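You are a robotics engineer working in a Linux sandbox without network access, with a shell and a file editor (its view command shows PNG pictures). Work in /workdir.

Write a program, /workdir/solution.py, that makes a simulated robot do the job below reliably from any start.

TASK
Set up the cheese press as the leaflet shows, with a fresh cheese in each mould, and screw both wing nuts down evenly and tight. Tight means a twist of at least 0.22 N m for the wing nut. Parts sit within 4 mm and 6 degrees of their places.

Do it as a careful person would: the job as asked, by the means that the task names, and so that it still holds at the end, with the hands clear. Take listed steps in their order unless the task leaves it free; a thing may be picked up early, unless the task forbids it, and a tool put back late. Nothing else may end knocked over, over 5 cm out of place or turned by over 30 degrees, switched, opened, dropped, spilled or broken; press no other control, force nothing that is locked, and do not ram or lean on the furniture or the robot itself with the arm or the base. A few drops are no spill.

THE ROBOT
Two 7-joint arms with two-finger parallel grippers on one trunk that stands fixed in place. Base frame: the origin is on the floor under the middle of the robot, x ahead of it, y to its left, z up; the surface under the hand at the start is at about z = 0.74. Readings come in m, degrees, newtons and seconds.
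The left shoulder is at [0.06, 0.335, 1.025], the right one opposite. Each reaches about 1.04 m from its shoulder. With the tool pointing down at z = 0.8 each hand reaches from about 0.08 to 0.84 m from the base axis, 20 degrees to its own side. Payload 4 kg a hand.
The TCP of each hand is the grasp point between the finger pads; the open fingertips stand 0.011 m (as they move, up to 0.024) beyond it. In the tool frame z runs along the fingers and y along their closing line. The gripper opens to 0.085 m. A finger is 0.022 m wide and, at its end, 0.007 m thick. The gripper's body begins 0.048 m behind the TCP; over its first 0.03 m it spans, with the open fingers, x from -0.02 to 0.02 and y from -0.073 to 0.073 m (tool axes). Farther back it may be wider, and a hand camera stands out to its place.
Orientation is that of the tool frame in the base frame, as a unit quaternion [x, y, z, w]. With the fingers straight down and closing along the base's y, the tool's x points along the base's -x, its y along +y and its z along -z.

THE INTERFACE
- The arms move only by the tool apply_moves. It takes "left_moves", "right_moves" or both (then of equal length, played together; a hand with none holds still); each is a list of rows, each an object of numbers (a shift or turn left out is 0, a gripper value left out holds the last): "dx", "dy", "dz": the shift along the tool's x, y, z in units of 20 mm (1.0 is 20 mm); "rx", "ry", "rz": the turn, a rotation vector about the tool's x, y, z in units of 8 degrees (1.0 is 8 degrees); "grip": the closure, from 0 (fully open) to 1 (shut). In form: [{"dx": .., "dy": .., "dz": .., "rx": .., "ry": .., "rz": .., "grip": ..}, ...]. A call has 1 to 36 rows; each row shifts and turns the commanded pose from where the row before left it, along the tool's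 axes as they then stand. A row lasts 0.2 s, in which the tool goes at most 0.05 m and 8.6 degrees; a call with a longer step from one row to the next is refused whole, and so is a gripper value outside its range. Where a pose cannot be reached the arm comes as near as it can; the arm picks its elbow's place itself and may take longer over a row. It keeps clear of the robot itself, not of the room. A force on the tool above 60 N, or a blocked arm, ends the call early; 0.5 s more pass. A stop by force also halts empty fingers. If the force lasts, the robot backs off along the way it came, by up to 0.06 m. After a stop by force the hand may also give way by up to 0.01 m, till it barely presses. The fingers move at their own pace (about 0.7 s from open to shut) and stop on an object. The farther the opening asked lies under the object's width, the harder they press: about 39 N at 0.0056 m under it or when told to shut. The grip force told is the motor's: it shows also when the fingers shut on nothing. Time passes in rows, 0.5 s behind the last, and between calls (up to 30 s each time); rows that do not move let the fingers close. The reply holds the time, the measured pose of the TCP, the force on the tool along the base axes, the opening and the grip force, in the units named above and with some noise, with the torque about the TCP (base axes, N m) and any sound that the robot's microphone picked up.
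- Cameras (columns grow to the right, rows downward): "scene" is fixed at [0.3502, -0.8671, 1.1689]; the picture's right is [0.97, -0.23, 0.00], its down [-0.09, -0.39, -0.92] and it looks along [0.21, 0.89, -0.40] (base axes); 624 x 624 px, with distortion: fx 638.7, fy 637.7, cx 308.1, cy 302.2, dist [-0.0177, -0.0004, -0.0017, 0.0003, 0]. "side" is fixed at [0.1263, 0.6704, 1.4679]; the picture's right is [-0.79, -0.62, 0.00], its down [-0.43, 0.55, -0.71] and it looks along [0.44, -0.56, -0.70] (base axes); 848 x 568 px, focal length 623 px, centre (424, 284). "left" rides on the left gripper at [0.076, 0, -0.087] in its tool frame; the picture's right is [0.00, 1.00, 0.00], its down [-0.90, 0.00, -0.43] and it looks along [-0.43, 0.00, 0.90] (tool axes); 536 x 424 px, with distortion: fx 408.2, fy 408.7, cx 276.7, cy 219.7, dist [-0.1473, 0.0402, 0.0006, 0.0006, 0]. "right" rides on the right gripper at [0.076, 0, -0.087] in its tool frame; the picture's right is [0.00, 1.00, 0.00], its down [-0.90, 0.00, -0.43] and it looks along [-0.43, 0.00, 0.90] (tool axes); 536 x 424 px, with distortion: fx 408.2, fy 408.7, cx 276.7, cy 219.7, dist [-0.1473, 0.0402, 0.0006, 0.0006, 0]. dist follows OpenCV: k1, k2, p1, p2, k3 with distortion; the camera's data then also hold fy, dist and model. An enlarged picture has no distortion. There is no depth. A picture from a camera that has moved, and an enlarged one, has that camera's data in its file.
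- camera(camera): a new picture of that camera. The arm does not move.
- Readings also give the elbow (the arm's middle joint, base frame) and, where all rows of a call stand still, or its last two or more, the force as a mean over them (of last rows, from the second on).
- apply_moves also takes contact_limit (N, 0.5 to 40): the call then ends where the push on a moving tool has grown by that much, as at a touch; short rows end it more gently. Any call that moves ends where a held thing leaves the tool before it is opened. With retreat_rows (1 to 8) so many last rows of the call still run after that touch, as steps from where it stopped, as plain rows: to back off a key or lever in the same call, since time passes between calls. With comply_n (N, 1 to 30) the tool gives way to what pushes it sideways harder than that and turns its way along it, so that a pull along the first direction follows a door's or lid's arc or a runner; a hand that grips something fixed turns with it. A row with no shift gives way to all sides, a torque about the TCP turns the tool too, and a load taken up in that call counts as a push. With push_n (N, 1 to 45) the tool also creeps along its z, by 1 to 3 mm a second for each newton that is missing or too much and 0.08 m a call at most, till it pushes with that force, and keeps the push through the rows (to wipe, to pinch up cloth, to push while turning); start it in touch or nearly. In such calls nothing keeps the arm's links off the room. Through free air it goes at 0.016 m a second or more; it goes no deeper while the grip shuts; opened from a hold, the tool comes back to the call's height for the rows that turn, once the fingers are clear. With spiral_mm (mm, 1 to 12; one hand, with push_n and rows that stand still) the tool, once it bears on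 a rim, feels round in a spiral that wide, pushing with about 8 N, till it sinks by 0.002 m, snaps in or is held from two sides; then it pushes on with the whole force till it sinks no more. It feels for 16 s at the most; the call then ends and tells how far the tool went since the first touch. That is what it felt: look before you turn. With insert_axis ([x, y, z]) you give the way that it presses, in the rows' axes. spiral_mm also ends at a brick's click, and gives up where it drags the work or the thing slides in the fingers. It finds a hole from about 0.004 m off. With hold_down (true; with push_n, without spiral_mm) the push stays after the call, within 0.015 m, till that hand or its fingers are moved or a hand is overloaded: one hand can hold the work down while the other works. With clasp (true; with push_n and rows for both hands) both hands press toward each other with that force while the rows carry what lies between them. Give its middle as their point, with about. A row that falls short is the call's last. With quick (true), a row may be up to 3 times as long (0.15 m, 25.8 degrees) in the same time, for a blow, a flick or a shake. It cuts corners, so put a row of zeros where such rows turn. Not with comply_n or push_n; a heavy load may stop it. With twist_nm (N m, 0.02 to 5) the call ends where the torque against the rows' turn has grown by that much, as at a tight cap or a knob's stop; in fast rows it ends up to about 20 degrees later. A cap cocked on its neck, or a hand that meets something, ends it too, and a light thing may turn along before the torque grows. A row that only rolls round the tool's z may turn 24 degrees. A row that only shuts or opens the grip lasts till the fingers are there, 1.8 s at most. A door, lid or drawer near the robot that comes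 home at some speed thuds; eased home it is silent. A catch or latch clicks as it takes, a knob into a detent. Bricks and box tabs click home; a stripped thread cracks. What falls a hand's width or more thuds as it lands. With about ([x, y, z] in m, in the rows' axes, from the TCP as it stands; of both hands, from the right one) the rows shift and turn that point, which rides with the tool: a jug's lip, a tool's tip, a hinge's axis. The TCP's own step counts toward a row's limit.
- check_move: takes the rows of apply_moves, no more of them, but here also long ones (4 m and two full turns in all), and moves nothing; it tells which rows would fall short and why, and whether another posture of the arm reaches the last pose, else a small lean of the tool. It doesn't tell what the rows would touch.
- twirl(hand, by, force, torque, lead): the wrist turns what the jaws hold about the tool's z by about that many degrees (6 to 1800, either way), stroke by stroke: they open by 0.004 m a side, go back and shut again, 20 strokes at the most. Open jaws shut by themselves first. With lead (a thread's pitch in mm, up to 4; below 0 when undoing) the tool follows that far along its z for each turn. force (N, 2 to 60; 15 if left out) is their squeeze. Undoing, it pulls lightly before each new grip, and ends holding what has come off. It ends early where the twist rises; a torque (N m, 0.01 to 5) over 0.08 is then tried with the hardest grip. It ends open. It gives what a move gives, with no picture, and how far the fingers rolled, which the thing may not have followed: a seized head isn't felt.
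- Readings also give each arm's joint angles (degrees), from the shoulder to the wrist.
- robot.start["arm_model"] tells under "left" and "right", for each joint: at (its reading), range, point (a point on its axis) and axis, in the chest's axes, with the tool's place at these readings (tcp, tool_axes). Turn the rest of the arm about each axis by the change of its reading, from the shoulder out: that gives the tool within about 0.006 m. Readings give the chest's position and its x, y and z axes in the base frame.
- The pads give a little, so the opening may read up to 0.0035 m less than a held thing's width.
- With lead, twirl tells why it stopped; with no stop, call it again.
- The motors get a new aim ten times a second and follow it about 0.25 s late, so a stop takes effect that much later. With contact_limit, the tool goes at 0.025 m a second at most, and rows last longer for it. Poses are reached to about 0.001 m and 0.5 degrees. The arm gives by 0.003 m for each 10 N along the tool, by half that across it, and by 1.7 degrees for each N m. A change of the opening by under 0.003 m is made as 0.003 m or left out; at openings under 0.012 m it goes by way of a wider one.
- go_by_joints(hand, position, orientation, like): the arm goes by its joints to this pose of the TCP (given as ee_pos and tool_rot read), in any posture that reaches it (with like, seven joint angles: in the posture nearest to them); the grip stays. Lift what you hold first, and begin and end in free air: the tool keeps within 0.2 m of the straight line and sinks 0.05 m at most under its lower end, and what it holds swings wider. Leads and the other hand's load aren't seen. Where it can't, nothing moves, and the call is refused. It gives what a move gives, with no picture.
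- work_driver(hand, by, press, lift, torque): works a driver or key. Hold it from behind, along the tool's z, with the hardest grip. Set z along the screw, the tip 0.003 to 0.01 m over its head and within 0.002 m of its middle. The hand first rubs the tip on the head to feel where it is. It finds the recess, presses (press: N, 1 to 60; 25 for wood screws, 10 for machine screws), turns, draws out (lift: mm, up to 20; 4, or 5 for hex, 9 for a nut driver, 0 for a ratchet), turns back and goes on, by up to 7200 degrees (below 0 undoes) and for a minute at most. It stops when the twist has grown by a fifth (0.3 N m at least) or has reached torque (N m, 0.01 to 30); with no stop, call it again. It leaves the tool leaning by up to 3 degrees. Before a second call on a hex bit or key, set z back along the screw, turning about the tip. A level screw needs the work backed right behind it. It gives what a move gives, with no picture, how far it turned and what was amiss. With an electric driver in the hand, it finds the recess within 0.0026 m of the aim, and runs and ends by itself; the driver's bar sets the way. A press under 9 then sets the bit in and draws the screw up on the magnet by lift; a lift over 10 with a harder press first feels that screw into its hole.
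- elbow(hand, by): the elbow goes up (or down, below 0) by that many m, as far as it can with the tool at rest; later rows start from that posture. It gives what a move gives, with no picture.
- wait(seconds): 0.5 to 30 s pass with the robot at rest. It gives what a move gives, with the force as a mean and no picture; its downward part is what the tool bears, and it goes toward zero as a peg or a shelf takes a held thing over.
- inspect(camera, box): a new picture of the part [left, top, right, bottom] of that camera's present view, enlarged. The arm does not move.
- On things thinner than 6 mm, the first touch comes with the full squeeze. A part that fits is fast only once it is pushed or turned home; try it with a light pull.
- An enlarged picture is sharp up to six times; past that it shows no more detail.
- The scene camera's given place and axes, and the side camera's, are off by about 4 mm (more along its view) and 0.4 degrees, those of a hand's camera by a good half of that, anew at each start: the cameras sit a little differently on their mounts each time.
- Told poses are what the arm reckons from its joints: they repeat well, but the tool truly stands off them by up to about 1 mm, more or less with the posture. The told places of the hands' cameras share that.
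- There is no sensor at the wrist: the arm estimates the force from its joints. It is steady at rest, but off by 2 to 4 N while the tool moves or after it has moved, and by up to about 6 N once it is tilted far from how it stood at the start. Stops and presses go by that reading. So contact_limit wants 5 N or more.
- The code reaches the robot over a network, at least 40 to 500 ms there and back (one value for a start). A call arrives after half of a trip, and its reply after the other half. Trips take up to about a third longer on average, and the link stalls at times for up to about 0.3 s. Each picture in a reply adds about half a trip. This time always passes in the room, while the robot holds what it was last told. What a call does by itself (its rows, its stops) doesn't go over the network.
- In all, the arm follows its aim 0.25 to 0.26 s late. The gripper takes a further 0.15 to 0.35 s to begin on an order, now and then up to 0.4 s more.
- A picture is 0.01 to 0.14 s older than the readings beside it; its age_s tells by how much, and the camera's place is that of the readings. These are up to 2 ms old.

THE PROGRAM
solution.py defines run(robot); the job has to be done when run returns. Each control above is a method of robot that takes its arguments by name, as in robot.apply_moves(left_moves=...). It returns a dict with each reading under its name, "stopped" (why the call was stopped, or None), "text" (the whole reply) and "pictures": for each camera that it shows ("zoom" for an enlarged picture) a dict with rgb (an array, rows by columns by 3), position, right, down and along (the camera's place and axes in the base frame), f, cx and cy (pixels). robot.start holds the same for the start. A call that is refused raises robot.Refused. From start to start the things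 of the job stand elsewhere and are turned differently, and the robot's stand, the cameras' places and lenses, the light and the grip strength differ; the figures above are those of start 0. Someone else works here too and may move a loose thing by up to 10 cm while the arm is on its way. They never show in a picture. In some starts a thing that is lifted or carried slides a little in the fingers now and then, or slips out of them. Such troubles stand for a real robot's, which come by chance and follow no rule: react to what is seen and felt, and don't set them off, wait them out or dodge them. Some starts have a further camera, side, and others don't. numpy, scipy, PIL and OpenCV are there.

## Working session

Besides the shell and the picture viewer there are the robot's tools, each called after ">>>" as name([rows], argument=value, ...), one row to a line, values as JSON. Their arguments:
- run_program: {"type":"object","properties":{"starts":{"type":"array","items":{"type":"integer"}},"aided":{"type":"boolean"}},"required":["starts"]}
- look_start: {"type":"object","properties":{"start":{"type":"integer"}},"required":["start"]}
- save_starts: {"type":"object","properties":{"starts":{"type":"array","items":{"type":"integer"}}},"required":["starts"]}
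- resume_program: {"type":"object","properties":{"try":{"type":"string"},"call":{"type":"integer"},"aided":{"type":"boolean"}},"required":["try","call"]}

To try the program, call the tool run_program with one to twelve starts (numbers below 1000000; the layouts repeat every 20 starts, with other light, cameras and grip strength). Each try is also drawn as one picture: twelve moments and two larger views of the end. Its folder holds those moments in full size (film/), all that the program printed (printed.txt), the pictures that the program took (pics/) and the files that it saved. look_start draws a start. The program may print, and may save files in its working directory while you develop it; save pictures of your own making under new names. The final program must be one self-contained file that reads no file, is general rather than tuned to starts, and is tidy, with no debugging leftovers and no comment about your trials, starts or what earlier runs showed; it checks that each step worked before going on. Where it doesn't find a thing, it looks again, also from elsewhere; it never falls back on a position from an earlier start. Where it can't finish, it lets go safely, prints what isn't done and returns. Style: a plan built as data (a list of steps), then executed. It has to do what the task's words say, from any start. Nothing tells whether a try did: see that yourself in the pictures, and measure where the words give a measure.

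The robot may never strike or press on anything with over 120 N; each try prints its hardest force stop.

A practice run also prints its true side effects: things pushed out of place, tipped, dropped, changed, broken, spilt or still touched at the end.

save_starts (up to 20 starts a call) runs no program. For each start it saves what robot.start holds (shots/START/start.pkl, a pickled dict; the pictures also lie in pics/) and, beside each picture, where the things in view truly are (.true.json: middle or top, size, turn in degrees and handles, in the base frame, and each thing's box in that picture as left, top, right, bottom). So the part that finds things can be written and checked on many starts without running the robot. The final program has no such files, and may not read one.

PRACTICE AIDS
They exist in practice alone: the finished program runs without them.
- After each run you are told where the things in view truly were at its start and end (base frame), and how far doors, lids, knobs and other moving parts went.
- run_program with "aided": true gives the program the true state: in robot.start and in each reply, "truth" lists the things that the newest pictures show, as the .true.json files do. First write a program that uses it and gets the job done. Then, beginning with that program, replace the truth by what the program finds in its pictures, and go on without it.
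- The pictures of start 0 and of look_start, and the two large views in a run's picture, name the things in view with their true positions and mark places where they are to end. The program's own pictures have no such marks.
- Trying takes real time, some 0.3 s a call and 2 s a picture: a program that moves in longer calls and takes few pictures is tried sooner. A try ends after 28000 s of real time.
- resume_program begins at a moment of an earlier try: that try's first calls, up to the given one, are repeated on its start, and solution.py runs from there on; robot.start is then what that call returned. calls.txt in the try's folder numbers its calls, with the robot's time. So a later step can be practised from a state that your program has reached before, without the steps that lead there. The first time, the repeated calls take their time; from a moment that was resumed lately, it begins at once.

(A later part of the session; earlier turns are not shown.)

```bash
cd /workdir && cat src/c_vision.py src/d_arm.py
```

```text
# -------------------------------------------------------------------------------------- vision

Fit = namedtuple("Fit", "pose quality seen doubt")


def freedom(shifts=(), turns=(), lever=(0, 0, 0)):
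    """The ways a pose may be off, each at its full range: shifts, and turns about a point lever behind it."""
    rows = [(*shift, 0, 0, 0) for shift in shifts] + [(*np.cross(np.radians(turn), lever), *turn) for turn in turns]
    return np.array(rows, float)


def displaced(pose, twist):
    return pose.turned(twist[3:]).shifted(twist[:3])


def motions(free, levers):
    return free[:, None, :3] + np.cross(np.radians(free[:, None, 3:]), levers)


def doubt_of(shape, pose, free, firmness):
    """How far the shape's edges may be off, in the mean."""
    moves = motions(free, shape.edges[:, :3] @ pose.R.T)
    metric = np.einsum("inc,jnc->ij", moves, moves) / moves.shape[1]
    return np.sqrt(np.trace(np.linalg.solve(firmness + 3 * np.eye(len(free)), metric)))


def sample(image, pixels):
    shape = pixels.shape[:-1]
    pixels = pixels.astype(np.float32).reshape(shape[0], -1, 2)
    values = cv2.remap(image, pixels, None, cv2.INTER_LINEAR, borderMode=cv2.BORDER_REPLICATE)
    return values.reshape(shape + image.shape[2:])


def edge_field(image, floor):
    """Each pixel's edge as a vector at twice the angle of its normal, near unit length where it is clear."""
    dx, dy = (cv2.Sobel(image, -1, *order) / 8 for order in ((1, 0), (0, 1)))
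    xx, yy, xy = (dx * dx).sum(2), (dy * dy).sum(2), (dx * dy).sum(2)
    return np.dstack([xx - yy, 2 * xy]) / (xx + yy + floor ** 2)[..., None]


def doubled(normals):
    return np.c_[normals[:, 0] ** 2 - normals[:, 1] ** 2, 2 * normals[:, 0] * normals[:, 1]]


def camera_pose(picture):
    u, _, v = np.linalg.svd(np.c_[picture["right"], picture["down"], picture["along"]])
    return Pose(picture["position"], u @ v)


class Sight:
    """What the camera of a picture can see from a pose; screens are the (shape, pose) pairs in its way."""

    def __init__(self, picture, camera, screens=()):
        self.camera, self.screens = camera, list(screens)
        self.focal = np.array([picture["f"], picture.get("fy", picture["f"])])
        self.centre = np.array([picture["cx"], picture["cy"]]) - 0.5
        self.lens = picture.get("dist", np.zeros(5))
        self.size = np.array(picture["rgb"].shape[1::-1])

    def project(self, points):
        local = self.camera.local(points)
        flat = (local[..., :2] / np.maximum(local[..., 2:], 0.01)).clip(-1.3, 1.3)
        x, y = flat[..., 0], flat[..., 1]
        square = x * x + y * y
        k1, k2, p1, p2, k3 = self.lens
        bent = flat * (1 + square * (k1 + square * (k2 + square * k3)))[..., None]
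        bent += np.stack([2 * p1 * x * y + p2 * (square + 2 * x * x), p1 * (square + 2 * y * y) + 2 * p2 * x * y], -1)
        return bent * self.focal + self.centre

    def framed(self, pixels, margin=4):
        return ((pixels > margin) & (pixels < self.size - 1 - margin)).all(-1)

    def shows(self, points, screens=()):
        shown = self.framed(self.project(points))
        for shape, pose in [*self.screens, *screens]:
            if not shown.any():
                break
            ends, eye = pose.local(points[shown]), pose.local(self.camera.p)
            if shape.may_hide(ends, eye):
                shown[shown] = shape.depth_inside(ends, eye) < 0.0008
        return shown


class View(Sight):
    """A sight with its picture."""

    def __init__(self, picture, camera, screens=()):
        super().__init__(picture, camera, screens)
        self.rgb = cv2.GaussianBlur(picture["rgb"].astype(np.float32), (0, 0), 0.8)
        self.image = np.log(self.rgb + 40)
        self.floor = max(0.02, 3 * np.median(norm(cv2.Sobel(self.image, -1, 1, 0) / 8)))
        self.field = edge_field(self.image, 1.5 * self.floor)

    def colours(self):
        """The picture in the terms of a Colour: the many brown pixels give the table's own."""
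        logs = np.log(self.rgb + 8)
        colours = np.dstack([logs.mean(2), -np.diff(logs, axis=2)])
        brown = ((colours > (3.9, 0.08, 0.12)) & (colours < (5.4, 0.38, 0.55))).all(2)
        return colours - (np.median(colours[brown], 0) if brown.any() else 0)


def likeness(colours, colour):
    """From 0 to 1, how well colours match, allowing for the darker, warmer light in the shade."""
    off, shade = (colours - colour.mean) / colour.spread, np.array([-0.25, 0.1, 0.12]) / colour.spread
    distance = (off ** 2).sum(-1) - (off @ shade) ** 2 / (1 + shade @ shade)
    return (1 + distance / 6) ** -3.0


class Trace:
    """The visible edges of a posed shape in one view, and how they move in it with the pose."""

    def __init__(self, view, shape, pose, free, screens):
        points, tangents, weights = shape.outline(pose.local(view.camera.p))
        points, tangents = pose(points), tangents @ pose.R.T
        shown = view.shows(points, [(shape, pose), *screens])
        self.view, self.points, self.tangents, self.weights = view, points[shown], tangents[shown], weights[shown]
        self.origin, self.free = pose, free
        self.slack = np.hypot(0.7, 0.00025 * view.focal[0] / max(norm(view.camera.p - pose.p), 0.08))
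        self.place(pose)

    def place(self, pose):
        move = pose @ self.origin.inverse()
        points, project = move(self.points), self.view.project
        self.pixels = project(points)
        self.along = unit(project(points + self.tangents @ move.R.T * 1e-4) - self.pixels)
        self.normals = self.along[:, ::-1] * (1, -1)
        self.flow = (project(points + 0.01 * motions(self.free, points - pose.p)) - self.pixels) / 0.01
        self.slopes = (self.flow * self.normals).sum(2).T

    def firmness(self, shares=1.0):
        return (self.slopes.T * self.weights * shares) @ self.slopes / (3 * self.slack ** 2)

    def vote(self, steps, blur):
        """For each trial step in the free ways, the weight of the edges that land on an edge of the picture."""
        field = cv2.GaussianBlur(self.view.field, (0, 0), blur)
        keep = slice(None, None, len(self.weights) // 250 + 1)
        pixels = self.pixels[keep] + np.tensordot(steps, self.flow[:, keep], 1)
        return (sample(field, pixels) * doubled(self.normals[keep])).sum(2) @ self.weights[keep] * keep.step

    def match(self, window):
        """The distance in pixels from each edge to the nearest clear one in the picture, and how clear that is."""
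        offsets = np.arange(-2 * window - 1, 2 * window + 1.1, 0.5)
        across = self.pixels[:, None] + offsets[:, None] * self.normals[:, None]
        profile = sum(sample(self.view.image, across + t * self.along[:, None]) for t in (-2, -1, 0, 1, 2)) / 5
        step = norm(profile[:, 2:] - profile[:, :-2])
        left, middle, right = step[:, :-2], step[:, 1:-1], step[:, 2:]
        clear = middle ** 2 / (middle ** 2 + self.view.floor ** 2) * ((middle >= left) & (middle > right))
        clear *= np.sqrt(middle / (middle.max(1, keepdims=True) + 1e-9))
        best = (clear * np.exp(-0.5 * (offsets[2:-2] / window) ** 2)).argmax(1)
        at = np.arange(len(best)), best
        fraction = (left[at] - right[at]) / np.minimum(left[at] - 2 * middle[at] + right[at], -1e-9) / 2
        return offsets[2:-2][best] + 0.5 * fraction.clip(-1, 1), clear[at]


def trial_steps(slopes, weights):
    """A grid over the free ways, dense where they move the edges much, and its spacing in pixels."""
    strengths, ways = np.linalg.eigh((slopes.T * weights) @ slopes / weights.sum())
    spans, spacing = np.sqrt(strengths.clip(0)), 1.0
    while np.prod(2 * np.round(spans / spacing) + 1) > 4000:
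        spacing *= 1.2
    counts = np.round(spans / spacing).astype(int)
    axes = [np.arange(-n, n + 1) / max(n, 1) for n in counts]
    return np.stack(np.meshgrid(*axes), -1).reshape(-1, len(axes)) @ ways.T, spacing


def settle(views, shape, guess, free, screens, step, window):
    """Draws the shape's edges onto the pictures' edges, from the guess moved by step."""
    traces = [Trace(view, shape, displaced(guess, step @ free), free, screens) for view in views]
    traces = [trace for trace in traces if len(trace.weights)]
    if not traces:
        return Fit(guess, 0.0, 0.0, np.inf)
    for narrowing in (1.0, 0.7, 0.5, 0.3, 0.0, 0.0, 0.0):
        firmness, pull, hits = 0.0, -3.0 * step, 0.0
        for trace in traces:
            trace.place(displaced(guess, step @ free))
            width = max(trace.slack, narrowing * window)
            gaps, clear = trace.match(width + 0.5)
            shares = clear / (1 + (gaps / width / 1.5) ** 2) ** 2
            firmness += trace.firmness(shares)
            pull += (trace.slopes.T * trace.weights * shares) @ gaps / (3 * trace.slack ** 2)
            hits += (trace.weights * clear) @ np.exp(-0.5 * (gaps / trace.slack) ** 2)
        step = step + np.linalg.solve(firmness + 3 * np.eye(len(free)), pull)
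    seen = sum(trace.weights.sum() for trace in traces)
    return Fit(displaced(guess, step @ free), hits / (seen + 3), seen / shape.edges[:, 6].sum(),
               doubt_of(shape, guess, free, firmness))


def fit(views, shape, guess, free, screens=()):
    """The pose near the guess at which the shape's edges best match the views."""
    traces = [Trace(view, shape, guess, free, screens) for view in views]
    traces = [trace for trace in traces if len(trace.weights) > 5]
    if not traces:
        return Fit(guess, 0.0, 0.0, np.inf)
    steps, spacing = trial_steps(np.vstack([t.slopes for t in traces]), np.hstack([t.weights for t in traces]))
    votes = sum(trace.vote(steps, 0.6 * spacing) for trace in traces)
    views = [trace.view for trace in traces]
    fits = [settle(views, shape, guess, free, screens, 0 * steps[0], 3.0)]
    for _ in range(3):
        step = steps[votes.argmax()]
        fits.append(settle(views, shape, guess, free, screens, step, 1.5 * spacing + 1))
        votes[np.abs((steps - step) @ traces[0].slopes.T).mean(1) < spacing + 1] = -np.inf
    return max(fits, key=lambda found: found.quality)


def on_table(kind, rest, shift, turn):
    """The freedom of a part that rests on something level."""
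    return freedom([shift * X, shift * Y], [turn * Z] if kind.period or rest.tilt else [])


class Chart:
    """Pictures from above, redrawn on level planes, in which parts are searched all over."""

    CELL = 0.0025

    def __init__(self, views, low, high):
        self.views, self.low = views, np.array(low)
        axes = [np.arange(a, b, self.CELL) for a, b in zip(low, high)]
        self.grid = np.stack(np.meshgrid(*axes), -1)
        self.layers, self.planes = [], {}
        for view in views:
            u, v = np.meshgrid(*(np.arange(0, n, 4) for n in view.size))
            rays = np.dstack([(np.dstack([u, v]) - view.centre) / view.focal, np.ones(u.shape)]).reshape(-1, 3)
            ends = view.camera(rays * 0.25)
            free = view.shows(ends).reshape(u.shape) | ~view.framed(view.project(ends)).reshape(u.shape)
            free = cv2.resize(cv2.erode(free.astype(np.float32), np.ones((5, 5))), tuple(map(int, view.size)))
            self.layers.append(np.dstack([cv2.GaussianBlur(view.image, (0, 0), 0.6), view.colours(), free]))

    def plane(self, z):
        """The edge field, the colours and what is seen at all, for things at height z."""
        if z not in self.planes:
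            points = np.dstack([self.grid, np.full(self.grid.shape[:2], TABLE + z)])
            total = np.zeros(self.grid.shape[:2] + (6,), np.float32)
            for view, layer in zip(self.views, self.layers):
                pixels = view.project(points)
                inside = view.framed(pixels)
                if inside.any():
                    box = np.ix_(*(np.flatnonzero(inside.any(axis)) for axis in (1, 0)))
                    drawn = np.dstack([sample(part.copy(), pixels[box]) for part in (layer[..., :3], layer[..., 3:])])
                    weight = inside[box] * drawn[..., 6] / (0.1 + norm((pixels[box] - view.centre) / view.focal) ** 2)
                    field = edge_field(drawn[..., :3].copy(), 2.2 * view.floor)
                    total[box] += np.dstack([field, drawn[..., 3:6], np.ones(weight.shape)]) * weight[..., None]
            mean = total[..., :5] / np.maximum(total[..., 5:], 1e-6)
            self.planes[z] = cv2.GaussianBlur(mean[..., :2], (0, 0), 0.7), mean[..., 2:], total[..., 5] > 0.1
        return self.planes[z]

    def gather(self, image, points, values):
        """At each cell, the sum over the points of their values times the image at their offset."""
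        cells = np.round(points[:, :2] / self.CELL).astype(int)
        reach = np.abs(cells).max(0)
        stamp = np.zeros((2 * reach[1] + 1, 2 * reach[0] + 1, values.shape[1]), np.float32)
        np.add.at(stamp, tuple((cells + reach).T[::-1]), values)
        padded = cv2.copyMakeBorder(image, *map(int, reach[[1, 1, 0, 0]]), cv2.BORDER_CONSTANT)
        return cv2.matchTemplate(padded, stamp, cv2.TM_CCORR)

    def search(self, kind, rest, count):
        """Places on the table where the kind may rest in this way, the likeliest first, with their scores."""
        points, tangents, weights = kind.shape.outline(rest.local(Z))
        shown = kind.shape.depth_inside(points, rest.local(Z)) < 0.0008
        points, tangents = rest(points), tangents @ rest.R.T
        shown &= (np.abs(tangents[:, 2]) < 0.6) & (weights >= 0.5) & (points[:, 2] < 0.07)
        points, tangents, weights = points[shown], tangents[shown], weights[shown] / weights[shown].sum()
        heights = np.round(points[:, 2] / 0.004) * 0.004
        tints = []
        for colour in kind.colours:
            spots = rest(np.array(colour.spots) * MM)
            _, colours, known = self.plane(np.round(spots[:, 2].mean() / 0.004) * 0.004)
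            tints.append(((likeness(colours, colour) * known).astype(np.float32), spots))
        radius = norm(points[:, :2]).max()
        period = 360 if rest.tilt else kind.period
        yaws = np.arange(0, period, np.degrees(2.4 * self.CELL / radius)) if period else [0.0]
        if kind is LEAFLET:
            yaws = np.arange(-120, -59, 2.0)
        best, best_yaw = np.zeros(self.grid.shape[:2]), np.zeros(self.grid.shape[:2])
        for yaw in yaws:
            turn = Pose(R=spin(Z, yaw))
            stamps = -doubled(unit(turn(tangents)[:, :2])) * weights[:, None]
            edges = sum(self.gather(self.plane(z)[0], turn(points[heights == z]), stamps[heights == z])
                        for z in np.unique(heights))
            tones = [self.gather(image, turn(spots), np.full((len(spots), 1), 1 / len(spots))) for image, spots in tints]
            score = edges * np.prod(np.add(tones, 0.02), 0) ** (1 / len(tones))
            best_yaw[score > best] = yaw
            best = np.maximum(best, score)
        found = []
        for _ in range(count):
            cell = np.unravel_index(best.argmax(), best.shape)
            found.append((best[cell], Pose.flat(*self.grid[cell], TABLE, best_yaw[cell]) @ rest))
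            best[norm(self.grid - self.grid[cell]) < min(radius, 0.03)] = 0
        return found


# ---------------------------------------------------------------------------------------- arms

UPPER_ARM, FOREARM = 0.4208, 0.3143
NEAREST, FARTHEST = 0.29, 0.727
ROW_KEYS = "dx", "dy", "dz", "rx", "ry", "rz"

Load = namedtuple("Load", "thing grip pose")


class Slipped(Trouble):
    """The held part has left the fingers."""


def pointing(yaw, pitch=0.0):
    """The tool pointing down; at yaw 0 its camera is toward the robot, and pitch raises the camera."""
    return spin(Z, yaw) @ spin(Y, pitch) @ np.diag([-1.0, 1.0, -1.0])


def yaw_and_lean(R):
    lean = unit(np.cross(-Z, R[:, 2])) * np.degrees(np.arccos(np.clip(-R[2, 2], -1, 1)))
    return bearing(-(spin(lean, -1) @ R)[:, 0]), lean


class Hand:
    """One arm with its gripper and camera; aim is the pose that it was last told to hold."""

    def __init__(self, robot, name, side):
        self.robot, self.name, self.side = robot, name, side
        self.shoulder = np.array(robot.start["chest position"]) + (0.06, 0.335 * side, 0)
        self.lens = robot.start["pictures"][name]
        self.load, self.parked = None, False
        self.read(robot.start)
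        self.resync()
        self.told_mount = self.mount = self.pose.inverse() @ camera_pose(self.lens)

    def read(self, reply):
        position, turn, self.force, self.torque, self.opening, self.squeeze, joints = (
            np.array(reply[f"{self.name}_{key}"])
            for key in ("ee_pos", "tool_rot", "ft_force", "ft_torque", "grip_width", "finger_force", "joint angles"))
        self.pose, self.wrist_roll = Pose(position, Rotation.from_quat(turn).as_matrix()), -self.side * joints[6]

    def resync(self):
        self.aim, self.landings = self.pose, 1

    @property
    def downward(self):
        return (-self.aim.R[2]).tolist()

    def arm(self, pose):
        """The line from the shoulder to the wrist."""
        return pose.p - WRIST * pose.R[:, 2] - self.shoulder

    def heading(self, pose):
        """The wrist's roll: 0 with the camera away from the shoulder. It cannot pass through 180."""
        return wrap(yaw_and_lean(pose.R)[0] - bearing(self.arm(pose)) - 180)

    def turn_to(self, goal):
        present = self.wrist_roll + wrap(self.heading(self.aim) - self.wrist_roll)
        return self.heading(goal) - present + wrap(bearing(self.arm(goal)) - bearing(self.arm(self.aim)))

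    def strain(self, pose):
        """How awkward a pose is for the arm; infinite if it is out of safe reach."""
        arm, heading, across = self.arm(pose), abs(self.heading(pose)), -self.side * pose.p[1]
        reach = norm(arm)
        if not NEAREST + 0.006 < reach < FARTHEST - 0.006 or heading > 150 or across > 0.22 or arm[0] < 0.1:
            return np.inf
        dip = np.degrees(np.arccos((reach ** 2 + FOREARM ** 2 - UPPER_ARM ** 2) / (2 * reach * FOREARM)))
        forearm = spin(unit(np.cross(Z, arm)), dip) @ unit(arm)
        if forearm @ pose.R[:, 2] < -0.34 or pose.R[2, 2] > -0.57:
            return np.inf
        return (heading / 150) ** 4 + max(0, reach - 0.69) / 0.04 + max(0, 0.36 - reach) / 0.1 + 2 * max(0, across)

    def leaned(self, pose, pivot=None):
        """The pose, leaned just as far as it takes to bring the wrist within reach."""
        for _ in range(25):
            arm = self.arm(pose)
            excess = norm(arm) - np.clip(norm(arm), NEAREST, FARTHEST)
            if abs(excess) < 0.0002:
                break
            pose = pose.turned(-unit(np.cross(Z, arm)) * np.clip(150 * excess, -4, 4), pivot)
        return pose

    def way(self, start, goal, turn=None, step=0.04, swing=7.5):
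        """Poses along the straight line, eased at both ends and at most step and swing apart."""
        (yaw, lean), (goal_yaw, goal_lean) = yaw_and_lean(start.R), yaw_and_lean(goal.R)
        turn = wrap(goal_yaw - yaw) if turn is None else turn + wrap(goal_yaw - yaw - turn)

        def at(t):
            R = spin(lean + t * (goal_lean - lean), 1) @ pointing(yaw + t * turn)
            return self.leaned(Pose(start.p + t * (goal.p - start.p), R))

        shares = np.linspace(0, 1, 17)
        poses = [at(t) for t in shares]
        progress = np.cumsum([0] + [max(norm(b.p - a.p) / step, norm(turn_of(a.R.T @ b.R)) / swing, 1e-9)
                                    for a, b in zip(poses, poses[1:])])
        strides = np.ones(int(progress[-1] + 2) if progress[-1] > 0.5 else 1)
        strides[[0, -1]] = 0.5
        return [at(t) for t in np.interp(np.cumsum(strides) / strides.sum() * progress[-1], progress, shares)]

    def send(self, rows, **limits):
        reply = self.robot.apply_moves(**{self.name + "_moves": rows}, **limits)
        self.read(reply)
        self.parked = False
        stopped = reply["stopped"]
        if stopped:
            self.resync()
        if self.load and ("left the tool" in (stopped or "") or not self.holds(self.load.grip.jaws.width)):
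            raise Slipped(f"the {self.load.thing.kind.name} slipped out of the fingers")
        return stopped

    def holds(self, width):
        return max(width - 0.006, width / 3) < self.opening < width + 0.004

    def play(self, poses, opening=None, **limits):
        """Goes through the poses; tells whether one of the limits ended the move early."""
        for first in range(0, len(poses), 36):
            part, rows = poses[first:first + 36], []
            for before, after in zip([self.aim] + part, part):
                step = before.inverse() @ after
                values = np.round(np.r_[step.p / 0.02, turn_of(step.R) / 8], 6)
                rows.append({key: float(value) for key, value in zip(ROW_KEYS, values)})
            if opening is not None:
                rows[0]["grip"] = float(1 - opening / FULL_OPENING)
            stopped = self.send(rows, **limits)
            if stopped and not limits:
                raise Trouble(f"the {self.name} arm stopped: {stopped}")
            if stopped:
                return True
            self.settle_on(part[-1], limits)
        return False

    def settle_on(self, aim, limits):
        """Follows the pose that the arm is holding, which shows in where it lands in free air."""
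        self.aim = aim
        off, twist = self.pose.p - aim.p, turn_of(self.pose.R @ aim.R.T)
        if "push_n" in limits:
            self.resync()
        elif norm(off) > 0.006 or norm(twist) > 3:
            self.resync()
            raise Trouble(f"the {self.name} arm fell {norm(off) / MM:.0f} mm short")
        elif not limits:
            self.landings = min(self.landings + 1, 5)
            self.aim = aim.turned(twist / self.landings).shifted(off / self.landings)

    def move(self, goal, step=0.04, **limits):
        return self.play(self.way(self.aim, goal, step=step), **limits)

    def rise(self, height, step=0.012):
        self.move(self.aim.shifted(height * Z), step)

    def feel(self, goal, limit=6):
        """Comes down onto the goal, gently at the end; tells how far from it a touch ended the move."""
        height = max(0, self.aim.p[2] - goal.p[2])
        poses = [self.aim, goal.shifted(height * Z), goal.shifted(min(height, 0.009) * Z), goal]
        ways = [self.way(a, b, step=step) for a, b, step in zip(poses, poses[1:], (0.005, 0.005, 0.002))]
        return norm(goal.p - self.pose.p) if self.play(sum(ways, []), contact_limit=limit) else 0.0

    def wriggle(self):
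        """Presses straight down and feels round in a spiral till the held part sinks."""
        self.send([{}, {}], push_n=5, spiral_mm=4, insert_axis=self.downward)
        self.resync()

    def roll(self, degrees, pace):
        """The poses of a roll about the tool's own axis, clockwise as seen from above."""
        count = max(1, int(np.ceil(abs(degrees) / pace)))
        return [self.aim @ Pose(R=spin(Z, degrees * n / count)) for n in range(1, count + 1)]

    def open_to(self, opening):
        self.send([{"grip": float(1 - opening / FULL_OPENING)}])

    def grasp(self, jaws):
        """Shuts the fingers on a part; on a soft one a little tighter each time, till they just bear."""
        for tighter in (0, 0.0004, 0.0008, 0.0012) if jaws.squeeze else (0,):
            if tighter:
                self.open_to(jaws.width + 0.004)
            self.open_to(jaws.squeeze - tighter)
            self.send([{}] * 3)
            if self.squeeze > 1.9:
                return self.holds(jaws.width)
        return False

    def clearance(self, tool, obstacles, floor, opening=None):
        """The room that the hand and its load have to spare at a pose."""
        gaps = obstacles.gaps(tool, hand_boxes(opening or self.opening), floor) - BOX_MARGINS
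        if self.load:
            gaps = np.r_[gaps, obstacles.gaps(tool @ self.load.pose, self.load.thing.kind.shape.bounds[None], floor)]
        return gaps.min()

    def in_the_way(self, tool, opening=None):
        """What blocks the camera's view: the fingers, and the load if there is one."""
        screens = [(finger_shape(opening or self.opening), tool)]
        return screens + [(self.load.thing.kind.shape, tool @ self.load.pose)] if self.load else screens

    def look(self, box=None):
        """A view from the hand's camera, enlarged if a box is given, and the tool's pose for it."""
        reply = self.robot.inspect(camera=self.name, box=box) if box else self.robot.camera(camera=self.name)
        picture, = reply["pictures"].values()
        tool = camera_pose(picture) @ self.told_mount.inverse()
        return View(picture, tool @ self.mount, self.in_the_way(tool)), tool

    def calibrate(self):
        """Finds where the camera truly sits from how it sees the hand's own pads."""
        offsets = []
        for opening in (0.045, 0.035, 0.025, 0.04, 0.03):
            self.open_to(opening)
            view, _ = self.look(box=[170, 225, 384, 395])
            view.camera, view.screens = self.told_mount, []
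            found = fit([view], pad_strips(self.opening), Pose(), freedom(0.008 * np.eye(3)))
            if found.quality > 0.6:
                offsets.append(found.pose.p)
            if len(offsets) >= 2 and norm(offsets[-1] - offsets[-2]) < 0.0008:
                self.mount = self.told_mount.shifted(-np.mean(offsets[-2:], 0))
                return
        raise Trouble(f"the {self.name} camera does not make out its own fingers")
```

```bash
cd /workdir && cat src/e_room.py src/f_planner.py
```

```text
# ------------------------------------------------------------------------------------ the room

STOCK = [BASE, LEAFLET, BAR, PAN, BOARD] + 2 * [MOULD, CHEESE, FOLLOWER, PUSHER, WASHER, NUT]
CELL = 0.004
CORNER, FAR_CORNER = np.array([0.15, -0.68]), np.array([1.1, 0.68])


class Thing:
    """A thing on the table; its pose is None while it is not known or the thing is in a hand."""

    def __init__(self, kind, pose=None, rest=UPRIGHT):
        self.kind, self.pose, self.rest = kind, pose, rest
        self.fitted, self.last_seen = False, None

    @property
    def skin(self):
        return self.pose(self.kind.shape.skin)

    def lose(self, near=None):
        self.last_seen, self.pose, self.fitted = self.pose.p if near is None else near, None, False


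def look_alikes(period, pose, rest=UPRIGHT):
    """The poses in which a part looks the same as in this one."""
    return [pose] if rest.tilt else [pose @ Pose(R=spin(Z, yaw)) for yaw in range(0, 360, period or 15)]


def likest(kind, pose, model):
    return min(look_alikes(kind.period, pose), key=lambda alike: abs(wrap(alike.yaw - model.yaw)))


def levelled(pose, rest):
    """The pose without any lean, or without any roll about its own axis for a part that lies."""
    if not rest.tilt:
        return Pose.flat(*pose.p, pose.yaw)
    hub = pose(rest.local(rest.p[2] * Z))
    return Pose.flat(hub[0], hub[1], TABLE, bearing(pose.R[:, 2]) - 90) @ rest


def cells(points):
    return np.round((points[..., :2].clip(CORNER, FAR_CORNER - CELL) - CORNER) / CELL).astype(np.int32)


def footprints(clouds):
    """A floor plan with each cloud's convex outline filled in."""
    plan = np.zeros(cells(FAR_CORNER)[::-1] + 1, np.uint8)
    for cloud in clouds:
        cv2.fillConvexPoly(plan, cv2.convexHull(cells(cloud)), 1)
    return plan


def plan_values(plan, points):
    return plan[tuple(cells(points).T[::-1])]


class Room:
    """What is known of the things on the table."""

    def __init__(self):
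        self.things = [Thing(kind) for kind in STOCK]
        self.base, self.washer_rest = self.things[0], Thing(REST)
        self.press = []
        self.add_to_press(self.base)
        self.table, self.sides = np.zeros((0, 3)), (0.0, 0.0)
        self.mirages = []

    def known(self, without=()):
        return [thing for thing in (*self.things, self.washer_rest) if thing.pose and thing not in without]

    def loose(self, kind):
        return [thing for thing in self.things if thing.kind is kind and not thing.fitted]

    def nearest(self, kind, point):
        return min((part for part in self.press if part.kind is kind), key=lambda part: norm(part.pose.p - point))

    def part(self, kind, side):
        """The press's part of this kind on the left (1) or right (-1)."""
        return self.nearest(kind, self.base.pose(side * ROD * X))

    def screens(self, target=None):
        """What may hide the target; the base does not hide its own rods."""
        without = [target, self.base] if target and target.kind is ROD_END else [target]
        return [(thing.kind.shape, thing.pose) for thing in self.known(without)]

    def obstacles(self, without=()):
        return Obstacles([thing.skin for thing in self.known(without)], self.sides)

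    def add_rods(self):
        self.base.pose = likest(BASE, self.base.pose, Pose(R=spin(Z, 90)))
        for side in (-1, 1):
            self.add_to_press(Thing(ROD_END, self.base.pose @ Pose((side * ROD, 0, ROD_TOP))))

    def add_to_press(self, thing):
        thing.fitted = True
        self.press.append(thing)

    def place(self, thing, pose):
        """Notes a thing's pose; the press moves as a whole, and the washers' rest with a washer on it."""
        move = Pose(pose.p - thing.pose.p) if thing.kind is NUT else pose @ thing.pose.inverse()
        if thing.fitted:
            for part in self.press:
                part.pose = move @ part.pose
        elif thing.rest is ON_POST and self.washer_rest.pose and norm(pose.p - thing.pose.p) > 0.003:
            self.washer_rest.pose = move @ self.washer_rest.pose
        thing.pose = pose

    def take_stock(self, views, wanted, least, low=CORNER, high=FAR_CORNER):
        """Searches views from above for the wanted things, which must not be known at present."""
        chart, finds = Chart(views, low, high), []
        for kind in dict.fromkeys(thing.kind for thing in wanted):
            for rest in kind.rests:
                for score, guess in chart.search(kind, rest, 2 * STOCK.count(kind) + 1):
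                    if score > 0.1 and sum(k is kind and norm(p - guess.p) < 0.01 for k, p in self.mirages) < 2:
                        found = fit(views, kind.shape, guess, on_table(kind, rest, 0.006, 6), self.screens())
                        taken_for = NUT_LYING if rest is NUT_SLUMPED else rest
                        pose = found.pose @ rest.inverse() @ taken_for
                        finds.append((np.sqrt(score * found.quality), kind, taken_for, pose))
        for score, kind, rest, pose in sorted(finds, key=lambda find: -find[0]):
            missing = [thing for thing in wanted if thing.kind is kind and not thing.pose]
            taken = footprints(thing.skin for thing in self.known([self.washer_rest]))
            if missing and score > least and plan_values(taken, pose(kind.shape.skin)).mean() < 0.3:
                missing[0].pose, missing[0].rest = pose, rest
        posts = [thing.pose.p for thing in self.loose(WASHER) if thing.pose and thing.rest is ON_POST]
        if len(posts) == 2 and norm(posts[0] - posts[1]) < 0.06:
            self.washer_rest.pose = Pose.flat(*np.mean(posts, 0)[:2], TABLE, bearing(posts[0] - posts[1]))
        self.note_table()

    def note_table(self):
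        """All between the places where parts have been seen is table; furniture may stand close beside that."""
        points = np.vstack([self.table] + [thing.skin for thing in self.known() if thing.kind is not LEAFLET])
        if len(points):
            right = points[:, 1].min() - (0.02 if len(self.table) else 0.09)
            self.sides = min(self.sides[0], right), max(self.sides[1], points[:, 1].max() + 0.02)
            self.table = points[cv2.convexHull(points[:, :2].astype(np.float32), returnPoints=False).ravel()]

    def free_spots(self, thing, rest):
        """Lists of poses in which the thing could be set down, one list for each place, the best place first."""
        others = footprints(other.skin for other in self.known([thing]))
        gaps = cv2.distanceTransform(1 - others, cv2.DIST_L2, 3) * CELL * footprints([self.table])
        skin = thing.kind.shape.skin[::3]
        period = 360 if rest.tilt else thing.kind.period
        spots = []
        for x, y in itertools.product(np.arange(0.28, 0.7, 0.025), np.arange(-0.35, 0.36, 0.05)):
            poses = [Pose.flat(x, y, TABLE, yaw) @ rest for yaw in range(0, period or 1, 30)]
            rooms = [plan_values(gaps, pose(skin)).min() for pose in poses]
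            if max(rooms) > 0.012:
                merit = min(max(rooms), 0.07) - 0.08 * np.hypot(x - 0.42, y)
                spots.append((merit, [pose for pose, room in zip(poses, rooms) if room > 0.012]))
        return [poses for _, poses in sorted(spots, key=lambda spot: -spot[0])]


class Obstacles:
    """Points that a hand has to keep clear of, with the table and whatever stands to both sides of the parts."""

    def __init__(self, clouds, sides):
        self.points, self.sides = np.vstack([np.zeros((0, 3))] + clouds), sides

    def gaps(self, tool, boxes, floor=TABLE):
        """For each box riding on the tool, how far it is from the nearest obstacle."""
        centres, halves = tool(boxes.mean(1)), (boxes[:, 1] - boxes[:, 0]) / 2 @ np.abs(tool.R.T)
        lows, highs = centres - halves, centres + halves
        beside = np.minimum(lows[:, 1] - self.sides[0], self.sides[1] - highs[:, 1])
        gaps = np.minimum(lows[:, 2] - floor, np.maximum(beside, lows[:, 2] - TABLE - 0.24))
        near = ((self.points > lows.min(0) - 0.035) & (self.points < highs.max(0) + 0.035)).all(1)
        if near.any():
            points = tool.local(self.points[near])[:, None]
            gaps = np.minimum(gaps, np.maximum(boxes[:, 0] - points, points - boxes[:, 1]).max(2).min(0))
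        return gaps

    def squeeze(self, tool, opening):
        """How cramped the empty hand is at a pose; infinite if it may touch something."""
        spare = self.gaps(tool, hand_boxes(opening)) - BOX_MARGINS
        return np.inf if spare.min() < 0 else 0.5 * ((1 - spare / 0.012).clip(0) ** 2)[::2].sum()


# ------------------------------------------------------------------------------ grips and carries

# Widths between the pads: of the part, on the way to it, as asked for when holding, and to let go.
Jaws = namedtuple("Jaws", "width opening squeeze release")
# The tool's pose in the part's frame, the point it pinches, and whether the part can be fitted from this grip.
Grip = namedtuple("Grip", "tool point jaws cost fine")
# A pose to bring a part to: how high it starts to go in, how far above it it is let go, and its turn on the way in.
Goal = namedtuple("Goal", "pose rest entry drop swing fine", defaults=(0.0, 0.0, 0.0, False))
Carry = namedtuple("Carry", "cost hand thing grip pick goal")

APPROACH, HOVER = 0.035, 0.008
JAWS = {kind: Jaws(*np.array(widths) * MM) for kind, widths in {
    PAN: (2, 25, 0, 20), BOARD: (14, 35, 0, 30), MOULD: (60, 80, 0, 70), CHEESE: (51, 72, 49.6, 62),
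    FOLLOWER: (16, 35, 0, 28), PUSHER: (38, 58, 0, 50), BAR: (34, 47, 0, 45), WASHER: (28, 44, 0, 38),
    NUT: (48, 64, 0, 60)}.items()}


def pinches(point, yaws, floor, jaws, rest=UPRIGHT, rolls=(0,), cost=0.0, fine=True):
    """Grips on a point of a resting part, in millimetres, with the pads' lowest corner at the height floor."""
    point = np.array(point) * MM
    for yaw, pitch, roll in itertools.product(yaws, (0, 10, -10, 20, -20, 30, -30), rolls):
        R = spin(spin(Z, yaw)[:, 0], roll) @ pointing(yaw, pitch)
        corner = PAD_HALF * abs(R[2, 0]) + (jaws.opening / 2 + 0.007) * abs(R[2, 1])
        depth = (point[2] - floor * MM - corner) / -R[2, 2]
        tool = rest.inverse() @ Pose(point + (depth - fingertip(jaws.width)) * R[:, 2], R)
        awkward = cost + 0.04 * abs(pitch) + 0.02 * max(0, -pitch) + 0.1 * abs(roll)
        if depth > 0:
            yield Grip(tool, rest.local(point), jaws, awkward, fine and abs(pitch) <= 20 and not roll)


def bar_grips():
    for side, (offset, cost) in itertools.product((-1, 1), ((50, 0.0), (70, 0.8), (100, 1.5))):
        point, yaw = (side * offset, 0, 13), 90 + 90 * side
        yield from pinches(point, [yaw], 2.5, JAWS[BAR], UPRIGHT, (0, 7, -7, 14, -14), cost, offset < 80)
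        yield from pinches(point, [yaw + 180], 2.5, JAWS[BAR], UPRIGHT, (0, 7, -7, 14, -14), cost + 0.5, False)


def lying_nut_grips():
    """From above, to move the nut, and slanted from its wings' side, to tip it onto its foot.

    The pads go right down to the table, since the nut may have rolled onto one wing tip.
    """
    yield from pinches((0, 5, 9), (90, 270), 0.5, JAWS[NUT], NUT_LYING, fine=False)
    yield from pinches((0, -3, 9), (0, 180), 1.5, Jaws(0.0155, 0.036, 0.0, 0.03), NUT_LYING, cost=2.0, fine=False)
    R, corner = pointing(90, 50), np.array([0, 0.0055, 0.0004])
    tool = Pose(corner - R @ (-PAD_HALF, 0, fingertip(0.048)), R)
    yield Grip(NUT_LYING.inverse() @ tool, np.array([0, 0, 0.016]), JAWS[NUT], 0.0, False)


GRIPS = {key: sorted(grips, key=lambda grip: grip.cost) for key, grips in {
    (PAN, UPRIGHT): [*pinches((20, 46, 13), [180], 7, JAWS[PAN]), *pinches((-20, 46, 13), [0], 7, JAWS[PAN])],
    (BOARD, UPRIGHT): pinches((0, 0, 26), range(0, 180, 30), 17, JAWS[BOARD]),
    (MOULD, UPRIGHT): pinches((0, 0, 38), [0], 25, JAWS[MOULD]),
    (CHEESE, UPRIGHT): pinches((0, 0, 37), [0], 29, JAWS[CHEESE]),
    (FOLLOWER, UPRIGHT): pinches((0, 0, 23), [0], 15, JAWS[FOLLOWER]),
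    (PUSHER, UPRIGHT): pinches((0, 0, 20), [0], 10, JAWS[PUSHER]),
    (BAR, UPRIGHT): bar_grips(),
    (WASHER, ON_POST): pinches((0, 0, 2), [0], -4, JAWS[WASHER]),
    (WASHER, UPRIGHT): pinches((0, 0, 3.5), [0], 1.1, JAWS[WASHER]),
    (NUT, UPRIGHT): pinches((0, 0, 14), [90], 5, JAWS[NUT]),
    (NUT, NUT_LYING): lying_nut_grips()}.items()}


def resting_pose(goal, held):
    """The tool's pose that brings a part, held at this pose, to where it is let go."""
    return (goal.pose @ held.inverse()).shifted(goal.drop * Z)


class Planner:
    """Chooses hand, grip and goal for one thing, by way of free spots on the table if need be."""

    def __init__(self, room, hands, thing, failures):
        self.room, self.hands, self.thing, self.failures = room, hands, thing, failures
        self.obstacles = room.obstacles([thing])

    def cost_of(self, hand, tools, opening, rises):
        cost = max(hand.strain(tool) for tool in tools)
        if cost < np.inf:
            cost += max(self.obstacles.squeeze(tool, opening) for tool in tools)
        if cost < np.inf:
            cost += max(self.obstacles.squeeze(tools[0].shifted(rise * Z), opening) for rise in rises) / 2
        return cost + sum(norm(tools[0].p - failed.p) < 0.03 and norm(turn_of(tools[0].R.T @ failed.R)) < 25
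                          for failed in self.failures)

    def best_pick(self, hand, grip, pose, rest):
        options = []
        for part in look_alikes(self.thing.kind.period, pose, rest):
            tool = part @ grip.tool
            tools = [tool, tool.shifted(APPROACH * Z)]
            options.append((self.cost_of(hand, tools, grip.jaws.opening, (0.02, 0.05, 0.08, 0.12)), part))
        return min(options, key=lambda option: option[0])

    def best_goal(self, hand, grip, held, goals):
        options = [(np.inf, None)]
        for goal in goals:
            period = 0 if goal.swing else self.thing.kind.period
            for pose in look_alikes(period, goal.pose, goal.rest) if grip.fine or not goal.fine else ():
                choice = goal._replace(pose=pose)
                tool = resting_pose(choice, held)
                tools = [tool, tool.shifted((goal.entry + HOVER) * Z)]
                tools += [tool.turned(-share * goal.swing * Z, pose.p) for share in (0.5, 1) if goal.swing]
                options.append((self.cost_of(hand, tools, grip.jaws.release, (0.03, 0.06, 0.1)), choice))
        return min(options, key=lambda option: option[0])

    def best_carry(self, pose, rest, goals, memory):
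        """The cheapest single carry from a pose to one of the goals; memory keeps what the goals cost."""
        best = Carry(np.inf, *[None] * 5)
        for grip, hand in itertools.product(GRIPS[self.thing.kind, rest], self.hands):
            key = hand, grip.tool.p.tobytes(), grip.tool.R.tobytes(), grip.fine
            if grip.cost >= best.cost or memory.get(key, [0])[0] + grip.cost >= best.cost:
                continue
            cost, part = self.best_pick(hand, grip, pose, rest)
            if grip.cost + cost < best.cost:
                if key not in memory:
                    memory[key] = self.best_goal(hand, grip, grip.tool.inverse(), goals)
                if grip.cost + cost + memory[key][0] < best.cost:
                    best = Carry(grip.cost + cost + memory[key][0], hand, self.thing, grip, part, memory[key][1])
        return best

    def free_spots(self, rest):
        """Goals on the table, place by place. The fingers reach below a washer, so it is let go higher."""
        drop = 0.0055 if self.thing.kind is WASHER else 0.0
        return [[Goal(pose, rest, drop=drop) for pose in poses] for poses in self.room.free_spots(self.thing, rest)[:40]]

    def stepping_stones(self, goals, rest, limit):
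        """Free spots from which one carry leads to one of the goals."""
        stones, memory, places = [], {}, 0
        for spots in self.free_spots(rest):
            good = [spot for spot in spots if self.best_carry(spot.pose, rest, goals, memory).cost < limit]
            stones, places = stones + good, places + bool(good)
            if places == 5:
                break
        return stones

    def spot_for_load(self, hand):
        """A free spot on the table on which the hand can put what it holds."""
        for rest in (UPRIGHT, NUT_LYING) if self.thing.kind is NUT else (UPRIGHT,):
            options = [self.best_goal(hand, hand.load.grip, hand.load.pose, spots) for spots in self.free_spots(rest)]
            ranked = [(cost + 0.03 * rank, goal) for rank, (cost, goal) in enumerate(options) if cost < np.inf]
            if ranked:
                return min(ranked, key=lambda option: option[0])[1]
        raise GiveUp(f"there is no room to put the {self.thing.kind.name} down")

    def next_carry(self, seat):
        """The first of the fewest carries that bring the thing to its seat, with easy ones preferred."""
        thing = self.thing
        for limit in (3.5, 6.0, np.inf):
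            goals = [seat]
            for rest in (UPRIGHT, NUT_LYING if thing.rest.tilt else None, None):
                carry = self.best_carry(thing.pose, thing.rest, goals, {})
                if carry.cost < limit:
                    return carry._replace(cost=carry.cost + 10 * (not carry.goal.fine) + 10 * bool(carry.goal.rest.tilt))
                if rest is None:
                    break
                goals = self.stepping_stones(goals, rest, limit)
        return None
```

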